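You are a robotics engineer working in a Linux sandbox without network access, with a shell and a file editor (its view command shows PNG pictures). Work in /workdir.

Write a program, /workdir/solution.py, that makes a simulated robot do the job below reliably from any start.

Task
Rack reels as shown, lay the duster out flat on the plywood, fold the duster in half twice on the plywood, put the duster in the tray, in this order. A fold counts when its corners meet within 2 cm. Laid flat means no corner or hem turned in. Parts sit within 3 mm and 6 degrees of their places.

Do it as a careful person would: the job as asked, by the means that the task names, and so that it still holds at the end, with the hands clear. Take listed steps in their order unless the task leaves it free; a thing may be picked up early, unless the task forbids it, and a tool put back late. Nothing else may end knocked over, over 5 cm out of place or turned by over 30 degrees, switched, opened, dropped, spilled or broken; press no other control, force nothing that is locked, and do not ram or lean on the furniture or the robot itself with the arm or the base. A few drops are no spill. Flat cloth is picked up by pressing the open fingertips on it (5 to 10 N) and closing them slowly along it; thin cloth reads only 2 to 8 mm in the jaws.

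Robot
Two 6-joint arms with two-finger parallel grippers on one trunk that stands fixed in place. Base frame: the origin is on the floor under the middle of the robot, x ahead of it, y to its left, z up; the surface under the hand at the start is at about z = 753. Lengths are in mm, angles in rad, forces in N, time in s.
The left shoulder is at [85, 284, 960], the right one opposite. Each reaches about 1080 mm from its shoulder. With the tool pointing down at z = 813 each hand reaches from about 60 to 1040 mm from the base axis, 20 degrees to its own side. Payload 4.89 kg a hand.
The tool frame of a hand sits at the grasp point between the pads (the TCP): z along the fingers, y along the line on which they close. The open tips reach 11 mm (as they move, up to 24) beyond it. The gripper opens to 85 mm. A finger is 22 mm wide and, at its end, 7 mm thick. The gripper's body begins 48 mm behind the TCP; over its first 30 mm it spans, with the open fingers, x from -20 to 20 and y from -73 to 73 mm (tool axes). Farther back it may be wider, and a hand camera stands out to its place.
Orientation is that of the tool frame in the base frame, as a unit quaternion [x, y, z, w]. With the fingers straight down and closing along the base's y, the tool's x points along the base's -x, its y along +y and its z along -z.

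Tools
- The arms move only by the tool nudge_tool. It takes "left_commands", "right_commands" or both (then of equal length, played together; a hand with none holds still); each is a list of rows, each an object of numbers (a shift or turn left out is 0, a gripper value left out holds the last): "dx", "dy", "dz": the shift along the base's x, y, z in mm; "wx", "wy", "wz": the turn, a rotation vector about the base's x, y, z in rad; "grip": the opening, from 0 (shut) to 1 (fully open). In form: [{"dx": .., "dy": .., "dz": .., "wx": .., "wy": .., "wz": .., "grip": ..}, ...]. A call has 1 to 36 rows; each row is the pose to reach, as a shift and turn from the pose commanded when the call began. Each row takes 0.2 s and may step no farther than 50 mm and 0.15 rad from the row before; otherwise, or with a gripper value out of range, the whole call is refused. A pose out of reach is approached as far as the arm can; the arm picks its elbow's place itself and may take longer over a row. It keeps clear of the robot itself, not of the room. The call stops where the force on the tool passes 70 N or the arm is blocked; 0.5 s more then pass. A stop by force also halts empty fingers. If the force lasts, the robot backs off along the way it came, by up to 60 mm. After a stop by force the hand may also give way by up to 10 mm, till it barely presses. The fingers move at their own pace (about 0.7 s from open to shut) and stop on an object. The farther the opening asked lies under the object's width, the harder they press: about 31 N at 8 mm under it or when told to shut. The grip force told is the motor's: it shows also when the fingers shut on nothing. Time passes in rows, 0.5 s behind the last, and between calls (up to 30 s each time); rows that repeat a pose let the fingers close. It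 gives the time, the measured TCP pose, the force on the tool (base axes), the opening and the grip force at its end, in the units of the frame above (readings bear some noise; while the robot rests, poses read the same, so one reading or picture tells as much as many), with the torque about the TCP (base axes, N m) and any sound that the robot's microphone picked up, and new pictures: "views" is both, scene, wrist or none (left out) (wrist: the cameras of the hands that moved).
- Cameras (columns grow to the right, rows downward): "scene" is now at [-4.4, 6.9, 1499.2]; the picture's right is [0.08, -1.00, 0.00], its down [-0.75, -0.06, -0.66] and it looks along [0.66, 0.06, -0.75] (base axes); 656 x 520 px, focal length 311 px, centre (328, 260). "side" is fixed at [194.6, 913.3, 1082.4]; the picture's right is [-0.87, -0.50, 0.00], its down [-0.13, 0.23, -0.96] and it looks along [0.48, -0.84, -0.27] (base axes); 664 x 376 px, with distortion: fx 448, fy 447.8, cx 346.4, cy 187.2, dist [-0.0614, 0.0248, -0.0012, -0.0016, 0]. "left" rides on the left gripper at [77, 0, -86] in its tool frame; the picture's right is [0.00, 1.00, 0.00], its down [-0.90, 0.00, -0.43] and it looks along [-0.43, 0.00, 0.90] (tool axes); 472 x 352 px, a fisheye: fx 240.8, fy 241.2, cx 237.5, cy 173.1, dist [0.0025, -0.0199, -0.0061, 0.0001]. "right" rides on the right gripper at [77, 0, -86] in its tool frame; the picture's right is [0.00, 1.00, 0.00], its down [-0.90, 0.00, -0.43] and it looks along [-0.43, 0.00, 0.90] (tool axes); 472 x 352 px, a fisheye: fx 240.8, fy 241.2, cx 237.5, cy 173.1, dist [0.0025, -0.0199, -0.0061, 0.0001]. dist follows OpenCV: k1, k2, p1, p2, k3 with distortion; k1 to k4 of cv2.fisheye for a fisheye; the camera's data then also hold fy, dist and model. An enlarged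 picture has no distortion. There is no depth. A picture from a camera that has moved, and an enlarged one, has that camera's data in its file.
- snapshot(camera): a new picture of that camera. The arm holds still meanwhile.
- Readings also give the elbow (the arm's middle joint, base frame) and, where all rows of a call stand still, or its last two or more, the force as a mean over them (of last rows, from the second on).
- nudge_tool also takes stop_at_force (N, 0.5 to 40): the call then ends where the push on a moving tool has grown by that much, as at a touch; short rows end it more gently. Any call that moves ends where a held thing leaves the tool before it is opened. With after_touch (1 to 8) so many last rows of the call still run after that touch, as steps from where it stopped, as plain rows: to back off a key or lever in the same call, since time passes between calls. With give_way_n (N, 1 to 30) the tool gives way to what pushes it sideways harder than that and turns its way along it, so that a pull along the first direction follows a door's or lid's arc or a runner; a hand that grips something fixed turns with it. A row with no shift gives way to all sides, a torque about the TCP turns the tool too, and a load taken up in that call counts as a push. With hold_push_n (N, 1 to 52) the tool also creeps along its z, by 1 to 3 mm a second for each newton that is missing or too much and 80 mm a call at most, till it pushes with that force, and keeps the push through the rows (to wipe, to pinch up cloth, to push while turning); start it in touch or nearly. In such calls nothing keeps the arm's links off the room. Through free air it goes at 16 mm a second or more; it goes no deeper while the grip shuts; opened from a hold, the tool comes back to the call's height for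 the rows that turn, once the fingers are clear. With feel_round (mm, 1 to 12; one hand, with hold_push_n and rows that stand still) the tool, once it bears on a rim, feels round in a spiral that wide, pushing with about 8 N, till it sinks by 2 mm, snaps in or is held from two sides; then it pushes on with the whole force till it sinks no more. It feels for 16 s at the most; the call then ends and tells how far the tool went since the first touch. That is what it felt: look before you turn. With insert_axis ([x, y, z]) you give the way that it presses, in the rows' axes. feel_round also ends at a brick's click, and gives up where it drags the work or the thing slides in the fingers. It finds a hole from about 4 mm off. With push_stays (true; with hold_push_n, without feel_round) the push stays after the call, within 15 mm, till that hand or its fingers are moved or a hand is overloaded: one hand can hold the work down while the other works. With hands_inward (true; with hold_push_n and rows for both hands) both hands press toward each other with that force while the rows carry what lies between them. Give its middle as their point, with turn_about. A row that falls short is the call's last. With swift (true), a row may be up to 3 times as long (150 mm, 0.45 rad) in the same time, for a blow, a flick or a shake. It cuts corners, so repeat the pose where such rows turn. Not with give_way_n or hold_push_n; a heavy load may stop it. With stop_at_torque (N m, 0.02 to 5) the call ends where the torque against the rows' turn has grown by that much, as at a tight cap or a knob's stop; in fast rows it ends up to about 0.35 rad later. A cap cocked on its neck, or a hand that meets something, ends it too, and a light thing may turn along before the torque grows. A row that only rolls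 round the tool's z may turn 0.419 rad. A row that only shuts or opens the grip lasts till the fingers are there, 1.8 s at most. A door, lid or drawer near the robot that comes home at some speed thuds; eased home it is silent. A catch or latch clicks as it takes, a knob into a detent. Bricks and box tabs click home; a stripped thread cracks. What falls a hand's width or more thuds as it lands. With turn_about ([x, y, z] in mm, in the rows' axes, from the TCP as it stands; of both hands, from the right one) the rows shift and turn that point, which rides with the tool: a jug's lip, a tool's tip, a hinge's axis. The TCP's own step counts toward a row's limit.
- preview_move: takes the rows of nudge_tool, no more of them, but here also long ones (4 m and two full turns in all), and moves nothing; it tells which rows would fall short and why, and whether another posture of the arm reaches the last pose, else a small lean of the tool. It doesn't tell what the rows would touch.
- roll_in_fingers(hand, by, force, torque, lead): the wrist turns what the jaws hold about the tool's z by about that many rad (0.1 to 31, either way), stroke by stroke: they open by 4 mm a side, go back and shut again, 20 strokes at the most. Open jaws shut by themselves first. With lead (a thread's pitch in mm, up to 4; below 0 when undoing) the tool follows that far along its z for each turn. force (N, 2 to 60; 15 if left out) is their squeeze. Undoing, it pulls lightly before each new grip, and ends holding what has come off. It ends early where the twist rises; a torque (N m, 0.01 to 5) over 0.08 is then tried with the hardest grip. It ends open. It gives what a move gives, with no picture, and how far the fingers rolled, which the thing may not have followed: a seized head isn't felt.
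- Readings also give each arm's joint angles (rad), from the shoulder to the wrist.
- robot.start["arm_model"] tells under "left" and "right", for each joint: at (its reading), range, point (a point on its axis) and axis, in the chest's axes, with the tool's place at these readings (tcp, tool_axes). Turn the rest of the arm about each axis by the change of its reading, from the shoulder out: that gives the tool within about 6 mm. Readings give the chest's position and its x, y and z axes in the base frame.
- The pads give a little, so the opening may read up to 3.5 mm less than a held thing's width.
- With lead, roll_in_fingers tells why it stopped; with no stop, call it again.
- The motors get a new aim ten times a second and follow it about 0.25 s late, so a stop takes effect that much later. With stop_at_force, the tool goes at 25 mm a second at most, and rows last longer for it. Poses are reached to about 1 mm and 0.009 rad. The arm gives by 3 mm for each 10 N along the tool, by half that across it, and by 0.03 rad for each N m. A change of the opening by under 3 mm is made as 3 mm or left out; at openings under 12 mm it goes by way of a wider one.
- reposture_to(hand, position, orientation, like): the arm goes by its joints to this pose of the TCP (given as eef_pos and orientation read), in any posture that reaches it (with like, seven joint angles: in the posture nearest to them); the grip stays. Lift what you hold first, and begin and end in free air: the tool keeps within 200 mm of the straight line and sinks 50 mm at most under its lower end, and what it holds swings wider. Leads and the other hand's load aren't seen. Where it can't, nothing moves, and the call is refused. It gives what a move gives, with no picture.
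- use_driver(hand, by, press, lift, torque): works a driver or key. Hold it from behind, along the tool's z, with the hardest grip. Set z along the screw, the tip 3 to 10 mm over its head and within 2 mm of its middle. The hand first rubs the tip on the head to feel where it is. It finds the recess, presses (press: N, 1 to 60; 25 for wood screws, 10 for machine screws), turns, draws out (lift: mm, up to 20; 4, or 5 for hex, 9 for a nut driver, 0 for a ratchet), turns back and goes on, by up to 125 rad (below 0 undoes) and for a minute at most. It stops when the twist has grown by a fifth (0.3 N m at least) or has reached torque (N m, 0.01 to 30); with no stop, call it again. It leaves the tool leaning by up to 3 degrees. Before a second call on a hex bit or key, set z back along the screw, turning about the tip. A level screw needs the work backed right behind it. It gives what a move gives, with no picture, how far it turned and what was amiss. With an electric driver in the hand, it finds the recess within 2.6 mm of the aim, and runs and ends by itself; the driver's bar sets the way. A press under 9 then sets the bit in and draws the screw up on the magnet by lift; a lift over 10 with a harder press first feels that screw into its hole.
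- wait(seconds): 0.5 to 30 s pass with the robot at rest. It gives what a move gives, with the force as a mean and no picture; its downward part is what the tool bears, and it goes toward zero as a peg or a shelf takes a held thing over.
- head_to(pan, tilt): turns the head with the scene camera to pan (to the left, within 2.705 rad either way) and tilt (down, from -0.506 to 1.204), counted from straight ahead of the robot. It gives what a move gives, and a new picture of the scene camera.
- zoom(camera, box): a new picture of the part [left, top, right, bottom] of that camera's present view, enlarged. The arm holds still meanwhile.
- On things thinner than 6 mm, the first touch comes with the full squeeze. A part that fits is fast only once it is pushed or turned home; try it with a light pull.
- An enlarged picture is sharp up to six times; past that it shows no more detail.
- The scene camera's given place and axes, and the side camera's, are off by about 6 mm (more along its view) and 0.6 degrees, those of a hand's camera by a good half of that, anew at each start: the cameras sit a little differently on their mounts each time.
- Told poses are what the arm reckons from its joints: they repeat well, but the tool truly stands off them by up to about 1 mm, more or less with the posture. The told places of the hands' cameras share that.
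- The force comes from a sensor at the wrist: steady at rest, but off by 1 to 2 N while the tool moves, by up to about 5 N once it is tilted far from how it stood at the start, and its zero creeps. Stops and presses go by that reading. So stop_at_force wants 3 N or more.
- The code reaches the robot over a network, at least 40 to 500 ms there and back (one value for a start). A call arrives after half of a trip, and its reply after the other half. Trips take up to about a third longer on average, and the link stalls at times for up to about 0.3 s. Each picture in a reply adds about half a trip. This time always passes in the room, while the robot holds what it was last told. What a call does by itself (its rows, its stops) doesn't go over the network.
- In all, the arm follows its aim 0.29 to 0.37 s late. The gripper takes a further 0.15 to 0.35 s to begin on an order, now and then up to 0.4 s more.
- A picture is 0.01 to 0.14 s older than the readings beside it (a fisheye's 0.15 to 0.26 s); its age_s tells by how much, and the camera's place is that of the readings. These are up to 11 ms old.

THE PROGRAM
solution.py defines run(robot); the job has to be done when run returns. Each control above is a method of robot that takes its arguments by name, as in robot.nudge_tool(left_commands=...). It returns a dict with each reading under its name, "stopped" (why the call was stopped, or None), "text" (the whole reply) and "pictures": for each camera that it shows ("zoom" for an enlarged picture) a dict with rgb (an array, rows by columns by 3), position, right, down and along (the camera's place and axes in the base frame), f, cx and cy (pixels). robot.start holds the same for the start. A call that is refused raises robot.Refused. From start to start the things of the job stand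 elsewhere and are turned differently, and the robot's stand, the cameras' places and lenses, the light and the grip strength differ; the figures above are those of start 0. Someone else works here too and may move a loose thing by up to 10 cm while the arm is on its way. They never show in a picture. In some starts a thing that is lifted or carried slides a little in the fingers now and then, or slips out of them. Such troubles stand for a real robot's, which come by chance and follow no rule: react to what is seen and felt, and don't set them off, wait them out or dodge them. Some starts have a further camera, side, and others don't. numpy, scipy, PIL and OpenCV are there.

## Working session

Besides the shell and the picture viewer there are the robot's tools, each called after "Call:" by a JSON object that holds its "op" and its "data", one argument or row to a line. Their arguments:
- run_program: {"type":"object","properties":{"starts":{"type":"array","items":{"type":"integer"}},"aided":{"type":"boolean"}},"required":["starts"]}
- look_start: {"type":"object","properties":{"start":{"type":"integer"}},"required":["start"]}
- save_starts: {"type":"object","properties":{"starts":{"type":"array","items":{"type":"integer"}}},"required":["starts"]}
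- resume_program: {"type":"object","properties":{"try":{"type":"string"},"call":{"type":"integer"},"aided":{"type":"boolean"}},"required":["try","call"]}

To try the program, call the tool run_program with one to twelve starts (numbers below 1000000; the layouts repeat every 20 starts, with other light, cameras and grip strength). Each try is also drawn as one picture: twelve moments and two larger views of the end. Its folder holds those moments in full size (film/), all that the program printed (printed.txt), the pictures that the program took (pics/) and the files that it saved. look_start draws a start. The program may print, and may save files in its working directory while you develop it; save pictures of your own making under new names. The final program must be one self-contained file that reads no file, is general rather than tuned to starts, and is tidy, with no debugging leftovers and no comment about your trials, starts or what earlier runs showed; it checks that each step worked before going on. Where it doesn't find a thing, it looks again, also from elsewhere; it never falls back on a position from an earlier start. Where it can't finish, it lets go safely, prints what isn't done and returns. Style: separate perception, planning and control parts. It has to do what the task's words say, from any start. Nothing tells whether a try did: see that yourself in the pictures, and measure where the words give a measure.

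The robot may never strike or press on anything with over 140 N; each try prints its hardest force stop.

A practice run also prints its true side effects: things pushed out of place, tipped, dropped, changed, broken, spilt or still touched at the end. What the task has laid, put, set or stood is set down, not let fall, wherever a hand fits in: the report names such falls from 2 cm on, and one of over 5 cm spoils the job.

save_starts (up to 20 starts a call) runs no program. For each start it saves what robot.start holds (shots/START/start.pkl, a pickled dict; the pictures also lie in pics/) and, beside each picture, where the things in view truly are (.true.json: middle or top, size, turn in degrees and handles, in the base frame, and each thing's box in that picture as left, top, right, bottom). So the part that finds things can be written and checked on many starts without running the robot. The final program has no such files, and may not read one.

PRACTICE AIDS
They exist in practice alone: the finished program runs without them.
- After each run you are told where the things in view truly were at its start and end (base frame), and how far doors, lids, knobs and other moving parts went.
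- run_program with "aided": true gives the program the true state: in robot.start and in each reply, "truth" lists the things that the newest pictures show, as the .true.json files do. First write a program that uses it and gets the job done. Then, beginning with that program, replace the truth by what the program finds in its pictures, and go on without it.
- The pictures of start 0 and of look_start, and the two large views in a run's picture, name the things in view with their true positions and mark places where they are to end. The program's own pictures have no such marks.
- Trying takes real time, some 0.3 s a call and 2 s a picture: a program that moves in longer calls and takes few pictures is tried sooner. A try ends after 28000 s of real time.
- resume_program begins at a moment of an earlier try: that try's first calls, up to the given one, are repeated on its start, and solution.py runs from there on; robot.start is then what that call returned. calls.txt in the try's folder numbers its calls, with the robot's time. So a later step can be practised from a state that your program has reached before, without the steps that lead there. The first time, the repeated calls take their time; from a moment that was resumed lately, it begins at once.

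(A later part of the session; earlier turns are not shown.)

Call:
{"op": "run_program", "data": {
  "starts": [1,4,6,7,13,19],
  "aided": true
}}

```text
start 1: the program ran to its end; ended at 226 s after 112 calls; force stops 0; side effects: none; picture: runs/016_start1/film.png
truly, at the start (base frame, mm): reel rack middle [817.0, 403.0, 795.0], turned -89.0 degrees; large red reel middle [711.0, 413.0, 762.0], turned -96.0 degrees; large green reel middle [688.0, 304.0, 762.0], turned -95.0 degrees; large blue reel middle [711.0, 508.0, 762.0], turned 17.0 degrees; medium red reel middle [590.0, 290.0, 762.0], turned 56.0 degrees; medium green reel middle [637.0, 400.0, 762.0], turned -84.0 degrees; medium blue reel middle [518.0, 312.0, 762.0], turned -92.0 degrees; small red reel middle [567.0, 420.0, 762.0], turned -157.0 degrees; small green reel middle [568.0, 528.0, 762.0], turned 112.0 degrees; small blue reel middle [462.0, 388.0, 762.0], turned -178.0 degrees; duster middle [661.0, -16.0, 770.0], its own corners [[626.0, 27.0, 756.0], [612.0, -80.0, 756.0], [713.0, -141.0, 757.0], [686.0, 120.0, 757.0]], 37% lying open; plywood top [655.0, 40.0, 753.0], turned -90.0 degrees; tray top [566.0, -339.0, 754.0], turned -87.0 degrees; tray middle [566.0, -339.0, 765.0], turned -87.0 degrees; shard middle [808.0, -326.0, 757.0], turned 147.0 degrees; shard middle [783.0, -366.0, 754.0], turned 168.0 degrees
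truly, at the end (base frame, mm): reel rack middle [817.0, 403.0, 795.0], turned -89.0 degrees; large red reel middle [815.0, 479.0, 771.0], turned -92.0 degrees; large green reel middle [817.0, 403.0, 771.0], turned -91.0 degrees; large blue reel middle [818.0, 327.0, 771.0], turned 0.0 degrees; medium red reel middle [815.0, 479.0, 795.0], turned 91.0 degrees; medium green reel middle [817.0, 403.0, 795.0], turned -90.0 degrees; medium blue reel middle [818.0, 327.0, 795.0], turned -91.0 degrees; small red reel middle [816.0, 479.0, 819.0], turned -179.0 degrees; small green reel middle [817.0, 403.0, 819.0], turned 91.0 degrees; small blue reel middle [819.0, 327.0, 819.0], turned 180.0 degrees; duster middle [661.0, -16.0, 770.0], its own corners [[626.0, 27.0, 756.0], [612.0, -80.0, 756.0], [713.0, -141.0, 757.0], [686.0, 120.0, 757.0]], 37% lying open; plywood top [655.0, 40.0, 753.0], turned -90.0 degrees; tray top [566.0, -339.0, 754.0], turned -87.0 degrees; leaflet middle [993.0, 310.0, 883.0], turned -89.0 degrees; tray middle [566.0, -339.0, 765.0], turned -87.0 degrees; plug middle [716.0, -445.0, 768.0], turned 67.0 degrees

start 4: the program ran to its end; ended at 226 s after 100 calls; force stops 0; side effects: none; picture: runs/016_start4/film.png
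truly, at the start (base frame, mm): reel rack middle [755.0, 445.0, 795.0], turned -90.0 degrees; large red reel middle [606.0, 436.0, 762.0], turned 66.0 degrees; large green reel middle [855.0, 474.0, 762.0], turned -68.0 degrees; large blue reel middle [650.0, 568.0, 762.0], turned -104.0 degrees; medium red reel middle [604.0, 357.0, 762.0], turned -105.0 degrees; medium green reel middle [569.0, 532.0, 762.0], turned -92.0 degrees; medium blue reel middle [501.0, 456.0, 762.0], turned -111.0 degrees; small red reel middle [576.0, 594.0, 762.0], turned -161.0 degrees; small green reel middle [491.0, 350.0, 762.0], turned -130.0 degrees; small blue reel middle [513.0, 576.0, 762.0], turned 89.0 degrees; duster middle [703.0, 48.0, 771.0], its own corners [[658.0, 71.0, 756.0], [674.0, -30.0, 756.0], [806.0, -53.0, 756.0], [679.0, 180.0, 757.0]], 37% lying open; plywood top [655.0, 90.0, 753.0], turned -90.0 degrees; tray top [566.0, -268.0, 754.0], turned -90.0 degrees; tray middle [566.0, -268.0, 765.0], turned -90.0 degrees
truly, at the end (base frame, mm): reel rack middle [755.0, 445.0, 795.0], turned -90.0 degrees; large red reel middle [755.0, 521.0, 771.0], turned 2.0 degrees; large green reel middle [756.0, 445.0, 771.0], turned -93.0 degrees; large blue reel middle [755.0, 369.0, 771.0], turned -93.0 degrees; medium red reel middle [756.0, 521.0, 795.0], turned -92.0 degrees; medium green reel middle [756.0, 444.0, 795.0], turned -91.0 degrees; medium blue reel middle [756.0, 369.0, 795.0], turned -93.0 degrees; small red reel middle [576.0, 594.0, 762.0], turned -161.0 degrees; small green reel middle [491.0, 350.0, 762.0], turned -130.0 degrees; small blue reel middle [515.0, 588.0, 762.0], turned 85.0 degrees; duster middle [703.0, 48.0, 771.0], its own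 corners [[658.0, 71.0, 756.0], [674.0, -30.0, 756.0], [806.0, -53.0, 756.0], [679.0, 180.0, 757.0]], 37% lying open; plywood top [655.0, 90.0, 753.0], turned -90.0 degrees; tray top [566.0, -268.0, 754.0], turned -90.0 degrees; tray middle [566.0, -268.0, 765.0], turned -90.0 degrees; plug middle [716.0, -395.0, 768.0], turned 67.0 degrees; relay middle [736.0, -514.0, 767.0], turned 0.0 degrees
d thing left the tool; the commanded pose is now the measured one

During handling of the above exception, another exception occurred:

Traceback (most recent call last):
  File "solution.py", line 787, in run
    try: _dev(_Spy(robot))
         ~~~~^^^^^^^^^^^^^
  File "solution.py", line 746, in run
    Racking(arms).run()
    ~~~~~~~~~~~~~~~~~^^
  File "solution.py", line 602, in run
    self.survey()
    ~~~~~~~~~~~^^
  File "solution.py", line 636, in survey
    raise GiveUp("not found: " + ", ".join(lost))
<run_path>.GiveUp: not found: large green reel, large red reel, medium green reel

start 6: the program ran to its end; ended at 331 s after 155 calls; force stops 0; side effects: none; picture: runs/016_start6/film.png
truly, at the start (base frame, mm): reel rack middle [810.0, 194.0, 797.0], turned -98.0 degrees; large red reel middle [445.0, 281.0, 762.0], turned -31.0 degrees; large green reel middle [642.0, 168.0, 762.0], turned -92.0 degrees; large blue reel middle [598.0, 355.0, 762.0], turned 10.0 degrees; medium red reel middle [545.0, 127.0, 762.0], turned -144.0 degrees; medium green reel middle [692.0, 265.0, 762.0], turned 172.0 degrees; medium blue reel middle [545.0, 236.0, 762.0], turned -143.0 degrees; small red reel middle [490.0, 390.0, 762.0], turned 52.0 degrees; small green reel middle [724.0, 378.0, 762.0], turned -28.0 degrees; small blue reel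 middle [460.0, 171.0, 762.0], turned -57.0 degrees; duster middle [751.0, -142.0, 771.0], its own corners [[703.0, -99.0, 756.0], [703.0, -211.0, 756.0], [808.0, -257.0, 758.0], [763.0, -2.0, 762.0]], 36% lying open; plywood top [655.0, -110.0, 753.0], turned -90.0 degrees; tray top [578.0, -452.0, 754.0], turned -90.0 degrees; tray middle [578.0, -452.0, 765.0], turned -90.0 degrees; shard middle [808.0, -476.0, 757.0], turned 147.0 degrees; shard middle [783.0, -516.0, 754.0], turned 168.0 degrees
truly, at the end (base frame, mm): reel rack middle [810.0, 193.0, 797.0], turned -98.0 degrees; large red reel middle [822.0, 267.0, 771.0], turned -8.0 degrees; large green reel middle [811.0, 193.0, 773.0], turned -100.0 degrees; large blue reel middle [799.0, 118.0, 774.0], turned -8.0 degrees; medium red reel middle [822.0, 268.0, 795.0], turned 170.0 degrees; medium green reel middle [811.0, 193.0, 797.0], turned 170.0 degrees; medium blue reel middle [799.0, 117.0, 798.0], turned 170.0 degrees; small red reel middle [822.0, 268.0, 819.0], turned 84.0 degrees; small green reel middle [811.0, 193.0, 821.0], turned -8.0 degrees; small blue reel middle [800.0, 118.0, 822.0], turned -99.0 degrees; duster middle [751.0, -142.0, 771.0], its own corners [[703.0, -99.0, 756.0], [703.0, -211.0, 756.0], [808.0, -257.0, 758.0], [763.0, -2.0, 762.0]], 36% lying open; plywood top [655.0, -110.0, 753.0], turned -90.0 degrees; tray top [578.0, -452.0, 754.0], turned -90.0 degrees; tray middle [578.0, -452.0, 765.0], turned -90.0 degrees; plug middle [716.0, -595.0, 768.0], turned 67.0 degrees; wire coil middle [778.0, -598.0, 800.0], turned -83.0 degrees
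^^^^^^^^
  File "solution.py", line 746, in run
    Racking(arms).run()
    ~~~~~~~~~~~~~~~~~^^
  File "solution.py", line 602, in run
    self.survey()
    ~~~~~~~~~~~^^
  File "solution.py", line 627, in survey
    view = self.view_from(target, yaw, 420)
  File "solution.py", line 610, in view_from
    self.arms.move(left=[viewing_pose(target, yaw, height)], rest=2)
    ~~~~~~~~~~~~~~^^^^^^^^^^^^^^^^^^^^^^^^^^^^^^^^^^^^^^^^^^^^^^^^^^
  File "solution.py", line 552, in move
    raise Trouble(f"the {hand} hand did not reach its place")
<run_path>.Trouble: the left hand did not reach its place

start 7: the program ran to its end; ended at 235 s after 136 calls; force stops 0; side effects: none; picture: runs/016_start7/film.png
truly, at the start (base frame, mm): reel rack middle [743.0, 297.0, 795.0], turned 88.0 degrees; large red reel middle [625.0, 305.0, 762.0], turned -119.0 degrees; large green reel middle [584.0, 200.0, 762.0], turned -57.0 degrees; large blue reel middle [636.0, 417.0, 762.0], turned -7.0 degrees; medium red reel middle [472.0, 404.0, 762.0], turned -54.0 degrees; medium green reel middle [543.0, 439.0, 762.0], turned -96.0 degrees; medium blue reel middle [841.0, 285.0, 762.0], turned 47.0 degrees; small red reel middle [550.0, 315.0, 762.0], turned -114.0 degrees; small green reel middle [485.0, 244.0, 762.0], turned 23.0 degrees; small blue reel middle [494.0, 167.0, 763.0], turned -39.0 degrees; duster middle [711.0, -9.0, 771.0], its own corners [[673.0, 35.0, 756.0], [668.0, -77.0, 759.0], [769.0, -127.0, 757.0], [720.0, 129.0, 757.0]], 36% lying open; plywood top [655.0, -60.0, 753.0], turned -90.0 degrees; tray top [563.0, -404.0, 754.0], turned -88.0 degrees; tray middle [563.0, -404.0, 765.0], turned -88.0 degrees; leaflet middle [997.0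, 193.0, 883.0], turned -90.0 degrees
truly, at the end (base frame, mm): reel rack middle [743.0, 297.0, 795.0], turned 88.0 degrees; large red reel middle [741.0, 221.0, 771.0], turned -94.0 degrees; large green reel middle [743.0, 297.0, 771.0], turned -93.0 degrees; large blue reel middle [747.0, 374.0, 771.0], turned -3.0 degrees; medium red reel middle [741.0, 221.0, 795.0], turned -94.0 degrees; medium green reel middle [744.0, 298.0, 795.0], turned -94.0 degrees; medium blue reel middle [747.0, 373.0, 795.0], turned 86.0 degrees; small red reel middle [741.0, 221.0, 819.0], turned -93.0 degrees; small green reel middle [744.0, 297.0, 819.0], turned -3.0 degrees; small blue reel middle [746.0, 374.0, 819.0], turned -4.0 degrees; duster middle [711.0, -9.0, 771.0], its own corners [[673.0, 35.0, 756.0], [668.0, -77.0, 759.0], [769.0, -127.0, 757.0], [720.0, 129.0, 757.0]], 36% lying open; plywood top [655.0, -60.0, 753.0], turned -90.0 degrees; tray top [563.0, -404.0, 754.0], turned -88.0 degrees; tray middle [563.0, -404.0, 765.0], turned -88.0 degrees; plug middle [716.0, -545.0, 768.0], turned 67.0 degrees; leaflet middle [997.0, 193.0, 883.0], turned -90.0 degrees
Traceback (most recent call last):
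  File "solution.py", line 787, in run
    try: _dev(_Spy(robot))
         ~~~~^^^^^^^^^^^^^
  File "solution.py", line 746, in run
    Racking(arms).run()
    ~~~~~~~~~~~~~~~~~^^
  File "solution.py", line 595, in run
    self.survey()
    ~~~~~~~~~~~^^
  File "solution.py", line 636, in survey
    raise GiveUp("not found: " + ", ".join(lost))
<run_path>.GiveUp: not found: large green reel, large red reel, small green reel, small red reel

start 13: the program ran to its end; ended at 249 s after 128 calls; force stops 0; side effects: none; picture: runs/016_start13/film.png
truly, at the start (base frame, mm): reel rack middle [804.0, 438.0, 795.0], turned -90.0 degrees; large red reel middle [624.0, 399.0, 762.0], turned 102.0 degrees; large green reel middle [531.0, 352.0, 762.0], turned -171.0 degrees; large blue reel middle [712.0, 412.0, 762.0], turned -160.0 degrees; medium red reel middle [544.0, 585.0, 762.0], turned 88.0 degrees; medium green reel middle [551.0, 512.0, 762.0], turned 55.0 degrees; medium blue reel middle [884.0, 401.0, 762.0], turned -116.0 degrees; small red reel middle [693.0, 570.0, 762.0], turned 137.0 degrees; small green reel middle [556.0, 434.0, 762.0], turned -77.0 degrees; small blue reel middle [698.0, 322.0, 762.0], turned 85.0 degrees; duster middle [778.0, 54.0, 771.0], its own corners [[737.0, 102.0, 756.0], [729.0, -10.0, 756.0], [833.0, -74.0, 757.0], [814.0, 189.0, 757.0]], 37% lying open; plywood top [705.0, 90.0, 753.0], turned -90.0 degrees; tray top [624.0, -263.0, 754.0], turned -90.0 degrees; tray middle [624.0, -263.0, 765.0], turned -90.0 degrees
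truly, at the end (base frame, mm): reel rack middle [804.0, 438.0, 795.0], turned -90.0 degrees; large red reel middle [804.0, 514.0, 771.0], turned 90.0 degrees; large green reel middle [804.0, 438.0, 771.0], turned 180.0 degrees; large blue reel middle [804.0, 362.0, 771.0], turned -180.0 degrees; medium red reel middle [804.0, 514.0, 795.0], turned 88.0 degrees; medium green reel middle [805.0, 438.0, 795.0], turned 88.0 degrees; medium blue reel middle [805.0, 363.0, 795.0], turned -91.0 degrees; small red reel middle [804.0, 515.0, 819.0], turned -177.0 degrees; small green reel middle [805.0, 438.0, 819.0], turned -90.0 degrees; small blue reel middle [805.0, 362.0, 819.0], turned 88.0 degrees; duster middle [778.0, 54.0, 771.0], its own corners [[737.0, 102.0, 756.0], [729.0, -10.0, 756.0], [833.0, -74.0, 757.0], [814.0, 189.0, 757.0]], 37% lying open; plywood top [705.0, 90.0, 753.0], turned -90.0 degrees; tray top [624.0, -263.0, 754.0], turned -90.0 degrees; tray middle [624.0, -263.0, 765.0], turned -90.0 degrees
Traceback (most recent call last):
  File "solution.py", line 787, in run
    try: _dev(_Spy(robot))
         ~~~~^^^^^^^^^^^^^
  File "solution.py", line 746, in run
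    Racking(arms).run()
    ~~~~~~~~~~~~~~~~~^^
  File "solution.py", line 595, in run
    self.survey()
    ~~~~~~~~~~~^^
  File "solution.py", line 636, in survey
    raise GiveUp("not found: " + ", ".join(lost))
<run_path>.GiveUp: not found: large green reel, small green reel

start 19: the program ran to its end; ended at 205 s after 112 calls; force stops 0; side effects: none; picture: runs/016_start19/film.png
truly, at the start (base frame, mm): reel rack middle [755.0, 395.0, 795.0], turned -90.0 degrees; large red reel middle [841.0, 418.0, 762.0], turned -98.0 degrees; large green reel middle [611.0, 336.0, 762.0], turned -98.0 degrees; large blue reel middle [563.0, 465.0, 762.0], turned -85.0 degrees; medium red reel middle [481.0, 275.0, 762.0], turned 120.0 degrees; medium green reel middle [462.0, 403.0, 762.0], turned -61.0 degrees; medium blue reel middle [647.0, 455.0, 762.0], turned -38.0 degrees; small red reel middle [707.0, 546.0, 762.0], turned -112.0 degrees; small green reel middle [488.0, 339.0, 762.0], turned 97.0 degrees; small blue reel middle [458.0, 519.0, 762.0], turned -146.0 degrees; duster middle [719.0, 60.0, 773.0], its own corners [[660.0, 93.0, 756.0], [690.0, -15.0, 756.0], [820.0, -32.0, 758.0], [664.0, 177.0, 756.0]], 33% lying open; plywood top [655.0, 40.0, 753.0], turned -90.0 degrees; tray top [561.0, -308.0, 754.0], turned -89.0 degrees; tray middle [561.0, -308.0, 765.0], turned -89.0 degrees; shard middle [808.0, -326.0, 757.0], turned 147.0 degrees; shard middle [783.0, -366.0, 754.0], turned 168.0 degrees
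truly, at the end (base frame, mm): reel rack middle [755.0, 395.0, 795.0], turned -90.0 degrees; large red reel middle [755.0, 471.0, 771.0], turned -180.0 degrees; large green reel middle [756.0, 396.0, 771.0], turned -92.0 degrees; large blue reel middle [755.0, 319.0, 771.0], turned -92.0 degrees; medium red reel middle [756.0, 471.0, 795.0], turned 89.0 degrees; medium green reel middle [755.0, 396.0, 795.0], turned 2.0 degrees; medium blue reel middle [755.0, 320.0, 795.0], turned 1.0 degrees; small red reel middle [707.0, 546.0, 762.0], turned -112.0 degrees; small green reel middle [467.0, 282.0, 762.0], turned 98.0 degrees; small blue reel middle [756.0, 319.0, 819.0], turned 179.0 degrees; duster middle [719.0, 60.0, 773.0], its own corners [[660.0, 93.0, 756.0], [690.0, -15.0, 756.0], [820.0, -32.0, 758.0], [664.0, 177.0, 756.0]], 33% lying open; plywood top [655.0, 40.0, 753.0], turned -90.0 degrees; tray top [561.0, -308.0, 754.0], turned -89.0 degrees; tray middle [561.0, -308.0, 765.0], turned -89.0 degrees; plug middle [716.0, -445.0, 768.0], turned 67.0 degrees; relay middle [736.0, -564.0, 767.0], turned 0.0 degrees
eel_name(*key)}")
<run_path>.Trouble: the jaws did not close on the small green reel

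During handling of the above exception, another exception occurred:

Traceback (most recent call last):
  File "solution.py", line 787, in run
    try: _dev(_Spy(robot))
         ~~~~^^^^^^^^^^^^^
  File "solution.py", line 746, in run
    Racking(arms).run()
    ~~~~~~~~~~~~~~~~~^^
  File "solution.py", line 602, in run
    self.survey()
    ~~~~~~~~~~~^^
  File "solution.py", line 636, in survey
    raise GiveUp("not found: " + ", ".join(lost))
<run_path>.GiveUp: not found: large blue reel, small blue reel
```

```bash
cd /workdir/runs; for s in 4 19; do echo == $s; grep -v '^ \|^$\|Traceback' 016_start$s/log.txt | cut -c1-210; done; for s in 1 6 7 13; do echo == $s; grep 'mend\|TROUB\|survey' 016_start$s/log.txt | cut -c1-200 | head -12; done
```

```text
== 4
[5.0] survey [601.1 508. ] Rack(middle=array([762.8, 439.4]), axis=1.566474330960426, levels=[0, 0, 0]) [(0, 0), (0, 1), (0, 2), (1, 0), (1, 1), (1, 2), (2, 0), (2, 1), (2, 2)]
[25.7] mend [ 4.3 -4.3 13.7] [ 1.1 -2.4  1.4] 35 Rack(middle=array([754.5, 444.1]), axis=1.5656185848567363, levels=[0, 0, 0])
[33.8] pick large blue reel [649.7 567.1 774. ] moved [-0.4  0.2  0. ] err [-0.3 -0.9] yaw 0.00
[44.7] held [-0.2 -0.4 -0.7] [0.5 0.1] 0.99 err [ 0.4 -0.5] peg [0.7 0.3] err [-0.2 -0.7]
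[52.0] thread [ 0.3  0.8 -0.6] [0.0, 0.0, -0.6] stopped in row 9 (left hand): the force on the tool changed by as much as was asked; the commanded pose now lies on the row's line, as far along as the tool got
[57.6] pick large green reel [854.9 472.8 774. ] moved [0.3 0.7 0. ] err [-0.1 -1.2] yaw 0.70
[67.9] held [ 1.1 -0.2 -1.3] [0. 0.] 0.97 err [-0.1 -0.3] peg [0.4 0.4] err [-0.2 -0.5]
[75.3] thread [ 0.7 -0.5 -0.4] [-1.0, 0.3, 4.2] None
[82.9] pick large red reel [606.  435.8 774. ] moved [ 0.3 -0.4  0. ] err [-0.  -0.2] yaw 0.60
[94.2] held [ 0.7 -1.7 -0.2] [-0.2  0.1] 0.94 err [ 0.4 -0.6] peg [0.3 0.1] err [ 0.1 -0.8]
[101.5] thread [ 0.1 -0.2 -0.8] [-0.4, 0.2, 4.1] None
[108.1] pick medium blue reel [500.7 455.9 774. ] moved [-0.2 -0.3  0. ] err [-0.3 -0.1] yaw 0.00
[119.2] held [ 0.1 -0.8 -0.2] [0. 0.] 0.99 err [ 0.2 -0.6] peg [1.4 0.9] err [0.5 0. ]
[125.9] thread [ 0.1 -0.6 -0.3] [0.2, -0.2, 0.5] stopped in row 7 (left hand): the force on the tool changed by as much as was asked; the commanded pose now lies on the row's line, as far along as the tool got
[131.8] pick medium green reel [568.5 531.2 774. ] moved [-0.4  0.3  0. ] err [-0.5 -0.8] yaw 0.55
[142.3] held [-0.3 -0.8 -0.3] [-0.3 -0.2] 0.96 err [ 0.2 -0.5] peg [ 1.1 -0. ] err [ 0.6 -1. ]
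[148.6] thread [ 0.3 -0.2 -0.6] [-0.9, -1.1, 4.5] None
[154.8] pick medium red reel [603.7 357.  774. ] moved [0.9 0.  0. ] err [-0.3 -0. ] yaw 0.00
[165.8] held [-0.3 -1.  -1.2] [-0.8 -0.2] 0.94 err [-0.4 -0.9] peg [0.5 0.3] err [ 0.3 -0.6]
[172.0] thread [ 0.7 -0.4 -0.5] [-2.0, -0.3, 5.7] None
[178.3] pick small blue reel [512.8 575.5 774. ] moved [-0.5 -0.2  0. ] err [-0.2 -0.5] yaw 0.00
[186.8] TROUBLE a move was cut short: stopped in row 5 (left hand): the held thing left the tool; the commanded pose is now the measured one
[189.3] survey [614.9 474.5] Rack(middle=array([755.1, 444.1]), axis=1.5693105765043123, levels=[0, 0, 1]) [(0, 2), (1, 2), (2, 2)]
[196.2] survey [614.9 474.5] Rack(middle=array([755.1, 444.1]), axis=1.5693105765043123, levels=[0, 0, 1]) [(0, 2), (1, 2), (2, 2)]
[201.5] survey [714.9 474.5] Rack(middle=array([755.1, 444.1]), axis=1.5693105765043123, levels=[0, 0, 1]) [(0, 2), (1, 2), (2, 2)]
[205.9] survey [494.9 474.5] Rack(middle=array([755.1, 444.1]), axis=1.5693105765043123, levels=[0, 0, 1]) [(0, 2), (1, 2), (2, 1), (2, 2)]
[210.5] survey [614.9 254.5] Rack(middle=array([755.1, 444.1]), axis=1.5693105765043123, levels=[0, 0, 1]) [(0, 1), (0, 2), (1, 2), (2, 1), (2, 2)]
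[215.6] survey [614.9 634.5] Rack(middle=array([755.1, 444.1]), axis=1.5693105765043123, levels=[0, 0, 1]) [(0, 1), (0, 2), (1, 2), (2, 1), (2, 2)]
[221.1] survey [514.9 124.5] Rack(middle=array([755.1, 444.1]), axis=1.5693105765043123, levels=[0, 0, 1]) [(0, 1), (0, 2), (1, 2), (2, 1), (2, 2)]
[225.5] survey [714.9 124.5] Rack(middle=array([755.1, 444.1]), axis=1.5693105765043123, levels=[0, 0, 1]) [(0, 1), (0, 2), (1, 2), (2, 1), (2, 2)]
<run_path>.Trouble: a move was cut short: stopped in row 5 (left hand): the held thing left the tool; the commanded pose is now the measured one
During handling of the above exception, another exception occurred:
<run_path>.GiveUp: not found: large green reel, large red reel, medium green reel
== 19
[5.1] survey [564.2 338.1] Rack(middle=array([750.4, 394.3]), axis=1.567582093897101, levels=[0, 0, 0]) [(0, 0), (0, 1), (0, 2), (1, 0), (1, 1), (1, 2), (2, 0), (2, 1), (2, 2)]
[22.2] mend [ 2.   1.7 -4.9] [ 0.9 -1.3  0.4] 35 Rack(middle=array([752.2, 395.6]), axis=1.5690576789979667, levels=[0, 0, 0])
[29.6] pick large blue reel [560.  465.7 774. ] moved [-0.4 -0.4  0. ] err [-3.   0.7] yaw 0.00
[38.5] held [0. 0. 0.] [ 0. -0.] 0.94 err [-2.4  1.2] peg [-0.1  0.2] err [-3.1  0.8]
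[44.5] thread [ 0.6  0.1 -0.3] [0.7, 0.4, 3.8] None
[49.4] pick large green reel [607.7 336.8 774. ] moved [0.6 0.2 0. ] err [-3.3  0.8] yaw 0.00
[57.9] held [0. 0. 0.] [0. 0.] 0.99 err [-3.1  0.3] peg [-0.2  0.1] err [-3.1  0.7]
[64.2] thread [0.4 0.  0.3] [-1.2, -0.7, 0.5] stopped in row 9 (left hand): the force on the tool changed by as much as was asked; the commanded pose now lies on the row's line, as far along as the tool got
[69.2] pick large red reel [838.5 418.1 774. ] moved [ 0.4 -0.2  0. ] err [-2.5  0.1] yaw 0.75
[78.9] held [-0.9 -0.2  0.1] [-0.6  0.5] 0.96 err [-2.2  1.4] peg [0.1 0.4] err [-2.6  1. ]
[85.1] thread [0.6 0.2 0.1] [-0.6, -0.1, 1.0] stopped in row 9 (left hand): the force on the tool changed by as much as was asked; the commanded pose now lies on the row's line, as far along as the tool got
[89.8] pick medium blue reel [643.6 455.9 774. ] moved [-0.9 -0.2  0. ] err [-3.4  0.9] yaw 0.00
[98.4] held [ 0.7  2.1 -0.6] [0.2 0.2] 0.94 err [-1.7 -0.2] peg [1.1 0.9] err [-1.9  1.5]
[103.6] thread [ 0.3 -0.4 -0.3] [-0.4, -3.8, 0.9] stopped in row 7 (left hand): the force on the tool changed by as much as was asked; the commanded pose now lies on the row's line, as far along as the tool got
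[108.7] pick medium green reel [459.3 403.8 774. ] moved [-0.2 -0.4  0. ] err [-2.7  0.8] yaw -0.40
[117.7] held [-0.1  1.2  0.2] [-0.2 -0.1] 0.94 err [-2.8  0.4] peg [1.1 0.7] err [-1.8  1.3]
[122.9] thread [-0.2 -0.4 -0.1] [-0.3, -0.8, 0.3] stopped in row 7 (left hand): the force on the tool changed by as much as was asked; the commanded pose now lies on the row's line, as far along as the tool got
[127.8] pick medium red reel [478.4 275.7 774. ] moved [ 0.9 -0.3  0. ] err [-2.6  0.7] yaw 0.70
[136.9] held [-1.1  0.1 -0.7] [-0.5 -0.1] 0.96 err [-2.5  0.4] peg [0.5 0.3] err [-2.3  0.9]
[141.9] thread [ 0.4 -0.4 -0. ] [-0.7, 0.0, 0.3] stopped in row 7 (left hand): the force on the tool changed by as much as was asked; the commanded pose now lies on the row's line, as far along as the tool got
[146.8] pick small blue reel [454.8 519.7 774. ] moved [-0.5 -0.5  0. ] err [-3.2  0.7] yaw 0.00
[156.0] held [-0.5 -0.9 -0.1] [ 0.1 -0. ] 0.94 err [-2.7  1.5] peg [0.4 1.1] err [-2.6  1.7]
[160.5] thread [ 0.1 -0.5  0.2] [-0.9, -0.2, 0.6] stopped in row 5 (left hand): the force on the tool changed by as much as was asked; the commanded pose now lies on the row's line, as far along as the tool got
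[165.2] pick small green reel [485.5 340.1 774. ] moved [-0.7  0.   0. ] err [-2.5  1.1] yaw 0.00
[171.8] TROUBLE the jaws did not close on the small green reel
[175.2] survey [598.1 414.5] Rack(middle=array([752.1, 394.3]), axis=1.5645088856512106, levels=[2, 2, 0]) [(0, 2), (1, 2)]
[181.0] survey [598.1 414.5] Rack(middle=array([752.1, 394.3]), axis=1.5645088856512106, levels=[2, 2, 0]) [(0, 2), (1, 2)]
[185.3] survey [698.1 414.5] Rack(middle=array([752.1, 394.3]), axis=1.5645088856512106, levels=[2, 2, 0]) [(0, 2), (1, 2)]
[188.8] survey [478.1 414.5] Rack(middle=array([752.1, 394.3]), axis=1.5645088856512106, levels=[2, 2, 0]) [(0, 1), (0, 2), (1, 2)]
[192.4] survey [598.1 194.5] Rack(middle=array([752.1, 394.3]), axis=1.5645088856512106, levels=[2, 2, 0]) [(0, 1), (0, 2), (1, 2)]
[196.4] survey [598.1 574.5] Rack(middle=array([752.1, 394.3]), axis=1.5645088856512106, levels=[2, 2, 0]) [(0, 1), (0, 2), (1, 2)]
[201.1] survey [498.1  64.5] Rack(middle=array([752.1, 394.3]), axis=1.5645088856512106, levels=[2, 2, 0]) [(0, 1), (0, 2), (1, 2)]
[204.5] survey [698.1  64.5] Rack(middle=array([752.1, 394.3]), axis=1.5645088856512106, levels=[2, 2, 0]) [(0, 1), (0, 2), (1, 1), (1, 2), (2, 1)]
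<run_path>.Trouble: the jaws did not close on the small green reel
During handling of the above exception, another exception occurred:
<run_path>.GiveUp: not found: large blue reel, small blue reel
== 1
[4.0] survey [600.1 431.7] Rack(middle=array([813.5, 401.6]), axis=1.5974337994677799, levels=[0, 0, 0]) [(0, 0), (0, 1), (0, 2), (1, 0), (1, 1), (1, 2), (2, 0), (2, 1), (2, 2)]
[22.3] mend [-0.3 -0.5 -6.3] [-1.7  1.7  0.8] 36 Rack(middle=array([815.3, 402.6]), axis=1.5841804320011434, levels=[0, 0, 0])
[225.2] survey [760.  402.6] Rack(middle=array([815.3, 402.4]), axis=1.5868770606382974, levels=[3, 3, 3]) []
== 6
[3.7] survey [647.9 284.6] Rack(middle=array([814.1, 190. ]), axis=1.4350736250119758, levels=[0, 0, 0]) [(0, 0), (0, 1), (0, 2), (1, 0), (1, 1), (1, 2), (2, 0), (2, 1), (2, 2)]
[23.1] mend [ 0.5 -0.6  5.8] [1.  2.2 0.8] 35 Rack(middle=array([812.1, 193.3]), axis=1.4446332539860178, levels=[0, 0, 0])
[86.8] TROUBLE the large red reel does not sit in the jaws
[99.5] survey [594.6 254.9] None [(0, 0), (0, 1), (0, 2), (1, 0), (1, 1), (1, 2), (2, 1), (2, 2)]
[105.7] survey [594.6 254.9] Rack(middle=array([812.1, 194.7]), axis=1.4349366338121565, levels=[0, 1, 1]) [(0, 0), (0, 1), (0, 2), (1, 0), (1, 1), (1, 2), (2, 1), (2, 2)]
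[260.8] survey [760.  194.7] Rack(middle=array([811. , 194.8]), axis=1.434355377846461, levels=[0, 0, 3]) []
[267.5] survey [760.  194.7] Rack(middle=array([811. , 194.8]), axis=1.434355377846461, levels=[0, 0, 3]) []
[272.3] survey [760.  194.7] Rack(middle=array([811. , 194.8]), axis=1.434355377846461, levels=[0, 0, 3]) []
[276.4] survey [692.1 194.7] Rack(middle=array([811. , 194.8]), axis=1.434355377846461, levels=[0, 0, 3]) []
[280.6] survey [760.  -25.3] Rack(middle=array([811. , 194.8]), axis=1.434355377846461, levels=[0, 0, 3]) [(2, 1)]
[285.5] survey [760.  354.7] Rack(middle=array([811. , 194.8]), axis=1.434355377846461, levels=[0, 0, 3]) [(1, 1), (2, 1)]
[291.3] survey [ 712.1 -155.3] Rack(middle=array([811. , 194.8]), axis=1.434355377846461, levels=[0, 0, 3]) [(1, 1), (2, 1)]
== 7
[3.9] survey [743.4 414.1] Rack(middle=array([743.1, 299.6]), axis=-1.6008379501350745, levels=[0, 0, 0]) [(0, 0), (0, 1), (0, 2), (1, 0), (1, 1), (1, 2), (2, 0), (2, 1), (2, 2)]
[21.0] mend [-1.9  0.9 -0.4] [0.2 0.5 1.3] 35 Rack(middle=array([743. , 298.6]), axis=-1.6056471820859388, levels=[0, 0, 0])
[72.1] TROUBLE the jaws did not close on the large red reel
[75.3] survey [597.9 308.6] Rack(middle=array([743.2, 298.9]), axis=-1.6128524686916204, levels=[0, 1, 1]) [(0, 0), (0, 1), (0, 2), (1, 1), (1, 2), (2, 1), (2, 2)]
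[206.0] survey [743.2 298.9] Rack(middle=array([743.7, 298.7]), axis=-1.6087233161658245, levels=[0, 0, 3]) []
[211.7] survey [743.2 298.9] Rack(middle=array([743.7, 298.7]), axis=-1.6087233161658245, levels=[0, 0, 3]) []
[215.8] survey [760.  298.9] Rack(middle=array([743.7, 298.7]), axis=-1.6087233161658245, levels=[0, 0, 3]) []
[219.1] survey [623.2 298.9] Rack(middle=array([743.7, 298.7]), axis=-1.6087233161658245, levels=[0, 0, 3]) [(1, 1)]
[222.6] survey [743.2  78.9] Rack(middle=array([743.7, 298.7]), axis=-1.6087233161658245, levels=[0, 0, 3]) [(1, 1), (2, 1)]
[226.7] survey [743.2 458.9] Rack(middle=array([743.7, 298.7]), axis=-1.6087233161658245, levels=[0, 0, 3]) [(0, 1), (1, 1), (2, 1)]
[231.4] survey [643.2 -51.1] Rack(middle=array([743.7, 298.7]), axis=-1.6087233161658245, levels=[0, 0, 3]) [(0, 1), (1, 1), (2, 1)]
[234.7] survey [760.  -51.1] Rack(middle=array([743.7, 298.7]), axis=-1.6087233161658245, levels=[0, 0, 3]) [(0, 1), (1, 1), (2, 1)]
== 13
[5.3] survey [565.1 381.4] Rack(middle=array([808.1, 443.1]), axis=1.5814803847242178, levels=[0, 0, 0]) [(0, 0), (0, 1), (0, 2), (1, 0), (1, 1), (1, 2), (2, 0), (2, 1), (2, 2)]
[24.1] mend [-3.1 -2.7  3.6] [-1.1  0.2  1.5] 35 Rack(middle=array([804.3, 439.5]), axis=1.5742488642742012, levels=[0, 0, 0])
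[215.7] survey [760.  439.5] Rack(middle=array([804.8, 439.4]), axis=1.580141656423643, levels=[2, 0, 3]) []
[221.8] survey [760.  439.5] Rack(middle=array([804.8, 439.4]), axis=1.580141656423643, levels=[2, 0, 3]) []
[226.5] survey [760.  439.5] Rack(middle=array([804.8, 439.4]), axis=1.580141656423643, levels=[2, 0, 3]) []
[230.4] survey [684.3 439.5] Rack(middle=array([804.8, 439.4]), axis=1.580141656423643, levels=[2, 0, 3]) [(0, 1), (1, 1)]
[234.5] survey [760.  219.5] Rack(middle=array([804.8, 439.4]), axis=1.580141656423643, levels=[2, 0, 3]) [(0, 1), (0, 2), (1, 1), (2, 1)]
[239.2] survey [760.  599.5] Rack(middle=array([804.8, 439.4]), axis=1.580141656423643, levels=[2, 0, 3]) [(0, 1), (0, 2), (1, 1), (2, 1)]
[244.7] survey [704.3  89.5] Rack(middle=array([804.8, 439.4]), axis=1.580141656423643, levels=[2, 0, 3]) [(0, 1), (0, 2), (1, 1), (2, 1)]
[248.7] survey [760.   89.5] Rack(middle=array([804.8, 439.4]), axis=1.580141656423643, levels=[2, 0, 3]) [(0, 1), (0, 2), (1, 1), (2, 1)]
    self.survey()
  File "solution.py", line 636, in survey
```

```bash
cd /workdir/runs; grep -v '^ \|^$\|Traceback' 016_start6/log.txt | cut -c1-150 | sed -n 3,40p; awk '$1>=28 && $1<=42' 016_start6/moves.txt | cut -c1-200; ls 016_start6/pics/*zoom.png | head -14; grep -A3 -B3 'left the tool' 016_start4/moves.txt | cut -c1-250
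```

```text
[30.9] pick large blue reel [597.5 356.2 774. ] moved [ 0.1 -0.3  0. ] err [-0.5  1.2] yaw 0.00
[41.1] held [0. 0. 0.] [ 0. -0.] 0.61 err [-0.1  1.1] peg [-3.2  1.3] err [-0.1  0.5]
[48.0] thread [-0.1 -0.1  3.8] [0.2, 1.3, 0.3] stopped in row 9 (left hand): the force on the tool changed by as much as was asked; the commanded pose
[53.2] pick large green reel [642.2 169.4 774. ] moved [0.  0.5 0. ] err [0.2 1.4] yaw 0.00
[63.0] held [-0.4  1.1  0.2] [ 0.1 -0. ] 0.97 err [0.2 1.8] peg [-1.9  1.5] err [0.2 0.8]
[70.0] thread [0.  0.2 2.6] [0.2, 1.3, 0.6] stopped in row 9 (left hand): the force on the tool changed by as much as was asked; the commanded pose no
[76.0] pick large red reel [444.9 281.9 774. ] moved [ 0.3 -0.3  0. ] err [-0.1  0.9] yaw 0.00
[86.8] TROUBLE the large red reel does not sit in the jaws
[99.5] survey [594.6 254.9] None [(0, 0), (0, 1), (0, 2), (1, 0), (1, 1), (1, 2), (2, 1), (2, 2)]
[105.7] survey [594.6 254.9] Rack(middle=array([812.1, 194.7]), axis=1.4349366338121565, levels=[0, 1, 1]) [(0, 0), (0, 1), (0, 2), (1, 0), (1, 1), (1
[111.9] pick large red reel [446.3 282.9 774. ] moved [ 0.2 -0.4  0. ] err [0.3 1.9] yaw 0.00
[122.5] held [-0.3  1.5 -0. ] [0.1 0. ] 0.96 err [-0.7  2.2] peg [-1.5  0.3] err [0.3 1. ]
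[129.5] thread [ 0.3 -0.3  0.8] [-0.5, 0.6, 0.4] stopped in row 9 (left hand): the force on the tool changed by as much as was asked; the commanded po
[135.1] pick medium blue reel [545.4 237.4 774. ] moved [-0.1  0.4  0. ] err [0.4 1.4] yaw 0.00
[145.5] held [-0.3  1.   0. ] [-0.4  0.4] 0.89 err [0.1 1.6] peg [-2.1  0.1] err [0.3 0.8]
[151.4] thread [-0.3  0.   3.1] [-0.8, 1.1, 0.3] stopped in row 7 (left hand): the force on the tool changed by as much as was asked; the commanded po
[156.8] pick medium green reel [692.4 267.2 774. ] moved [-0.6  0.   0. ] err [0.4 2.2] yaw 0.00
[166.5] held [-0.8  1.1  0.1] [-0.1 -0. ] 1.00 err [-0.6  2. ] peg [-1. -0.] err [1.1 1.7]
[172.5] thread [-0.6  0.1  1.9] [-0.7, 1.1, 0.3] stopped in row 7 (left hand): the force on the tool changed by as much as was asked; the commanded po
[177.7] pick medium red reel [544.7 128.8 774. ] moved [-0.1  0.1  0. ] err [-0.3  1.8] yaw 0.00
[187.9] held [0. 0. 0.] [ 0. -0.] 0.81 err [-0.5  1.1] peg [-0.5 -0.9] err [1.3 0.9]
[193.9] thread [-0.5  0.2  0.5] [0.1, -0.3, 0.9] stopped in row 7 (left hand): the force on the tool changed by as much as was asked; the commanded po
[199.7] pick small blue reel [460.  172.5 774. ] moved [0.3 0.1 0. ] err [-0.   1.5] yaw 0.00
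[209.7] held [-0.2  1.2  0.3] [-0.3  0.3] 0.89 err [-0.3  2.4] peg [-2.  -0.8] err [0.3 0.9]
[214.6] thread [-0.2  1.3  2.9] [-1.1, 3.3, 1.9] stopped in row 5 (left hand): the force on the tool changed by as much as was asked; the commanded po
[220.0] pick small green reel [723.4 379.3 774. ] moved [-0.4 -0.2  0. ] err [-0.6  1.3] yaw 0.00
[229.3] held [-0.5  1.3  0.2] [-0.5 -0.2] 0.96 err [-0.7  2.2] peg [-1.1  0.7] err [1.  2.3]
[234.3] thread [-0.6  0.   2.4] [-0.3, 0.3, 0.2] stopped in row 5 (left hand): the force on the tool changed by as much as was asked; the commanded po
[240.1] pick small red reel [489.8 391.2 774. ] moved [-0.5 -0.5  0. ] err [-0.2  1.2] yaw 0.00
[250.6] held [ 0.6  1.6 -0.3] [0.1 0.1] 0.93 err [0.  1.9] peg [-0.8  0.2] err [1.  1.9]
[255.6] thread [0.1 0.1 0.8] [0.0, 0.9, 0.3] stopped in row 5 (left hand): the force on the tool changed by as much as was asked; the commanded pose n
[260.8] survey [760.  194.7] Rack(middle=array([811. , 194.8]), axis=1.434355377846461, levels=[0, 0, 3]) []
[267.5] survey [760.  194.7] Rack(middle=array([811. , 194.8]), axis=1.434355377846461, levels=[0, 0, 3]) []
[272.3] survey [760.  194.7] Rack(middle=array([811. , 194.8]), axis=1.434355377846461, levels=[0, 0, 3]) []
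[276.4] survey [692.1 194.7] Rack(middle=array([811. , 194.8]), axis=1.434355377846461, levels=[0, 0, 3]) []
[280.6] survey [760.  -25.3] Rack(middle=array([811. , 194.8]), axis=1.434355377846461, levels=[0, 0, 3]) [(2, 1)]
[285.5] survey [760.  354.7] Rack(middle=array([811. , 194.8]), axis=1.434355377846461, levels=[0, 0, 3]) [(1, 1), (2, 1)]
[291.3] survey [ 712.1 -155.3] Rack(middle=array([811. , 194.8]), axis=1.434355377846461, levels=[0, 0, 3]) [(1, 1), (2, 1)]
28 [63.0] {'left_commands': 10} | l [831.6 191.7 904.9] F[-0.1  0.2 -1.5] gap 54.0 gf 43.3 
30 [65.2] {'left_commands': 3} | l [810.8 193.5 879.6] F[ 1.   0.5 -1.7] gap 54.0 gf 43.4 
31 [70.0] {'left_commands': 9, 'stop_at_force': 7} | l [810.6 193.9 796. ] F[0.2 1.3 0.6] gap 54.0 gf 43.3 
32 [71.5] {'left_commands': 1} | l [810.6 193.9 796. ] F[0.  1.2 0.1] gap 65.2 gf 0.2 
33 [73.0] {'left_commands': 3} | l [810.5 193.9 894.1] F[-0.2  1.1 -0.6] gap 65.2 gf 0.1 
34 [76.0] {'left_commands': 10} | l [444.5 281.9 895.3] F[ 0.1  0.5 -0.3] gap 72.0 gf 0.2 
36 [78.9] {'left_commands': 4} | l [445.5 282.2 802.3] F[-0.1  0.   0.2] gap 72.0 gf 0.1 
37 [80.6] {'left_commands': 2, 'stop_at_force': 6} | l [444.3 282.1 784.6] F[-0.2  0.4  0.1] gap 72.0 gf 0.1 
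38 [82.9] {'left_commands': 1} | l [444.3 282.1 784.9] F[-0.6  0.8 -0.1] gap 54.0 gf 43.5 
39 [86.8] {'left_commands': 15} | l [839.7 277.1 904.7] F[-0.5  1.  -1.7] gap 54.0 gf 43.2 
41 [90.7] {'left_commands': 11} | l [444.3 281.7 829.6] F[ 0.2  0.4 -1.2] gap 54.0 gf 43.7 
42 [93.7] {'left_commands': 6, 'stop_at_force': 5} | l [446.  281.9 785.1] F[0.9 0.5 1. ] gap 54.0 gf 43.2 
016_start6/pics/003_zoom.png
016_start6/pics/006_zoom.png
016_start6/pics/008_zoom.png
016_start6/pics/011_zoom.png
016_start6/pics/013_zoom.png
016_start6/pics/016_zoom.png
016_start6/pics/022_zoom.png
016_start6/pics/030_zoom.png
016_start6/pics/037_zoom.png
016_start6/pics/045_zoom.png
016_start6/pics/051_zoom.png
016_start6/pics/059_zoom.png
016_start6/pics/062_zoom.png
016_start6/pics/065_zoom.png
```

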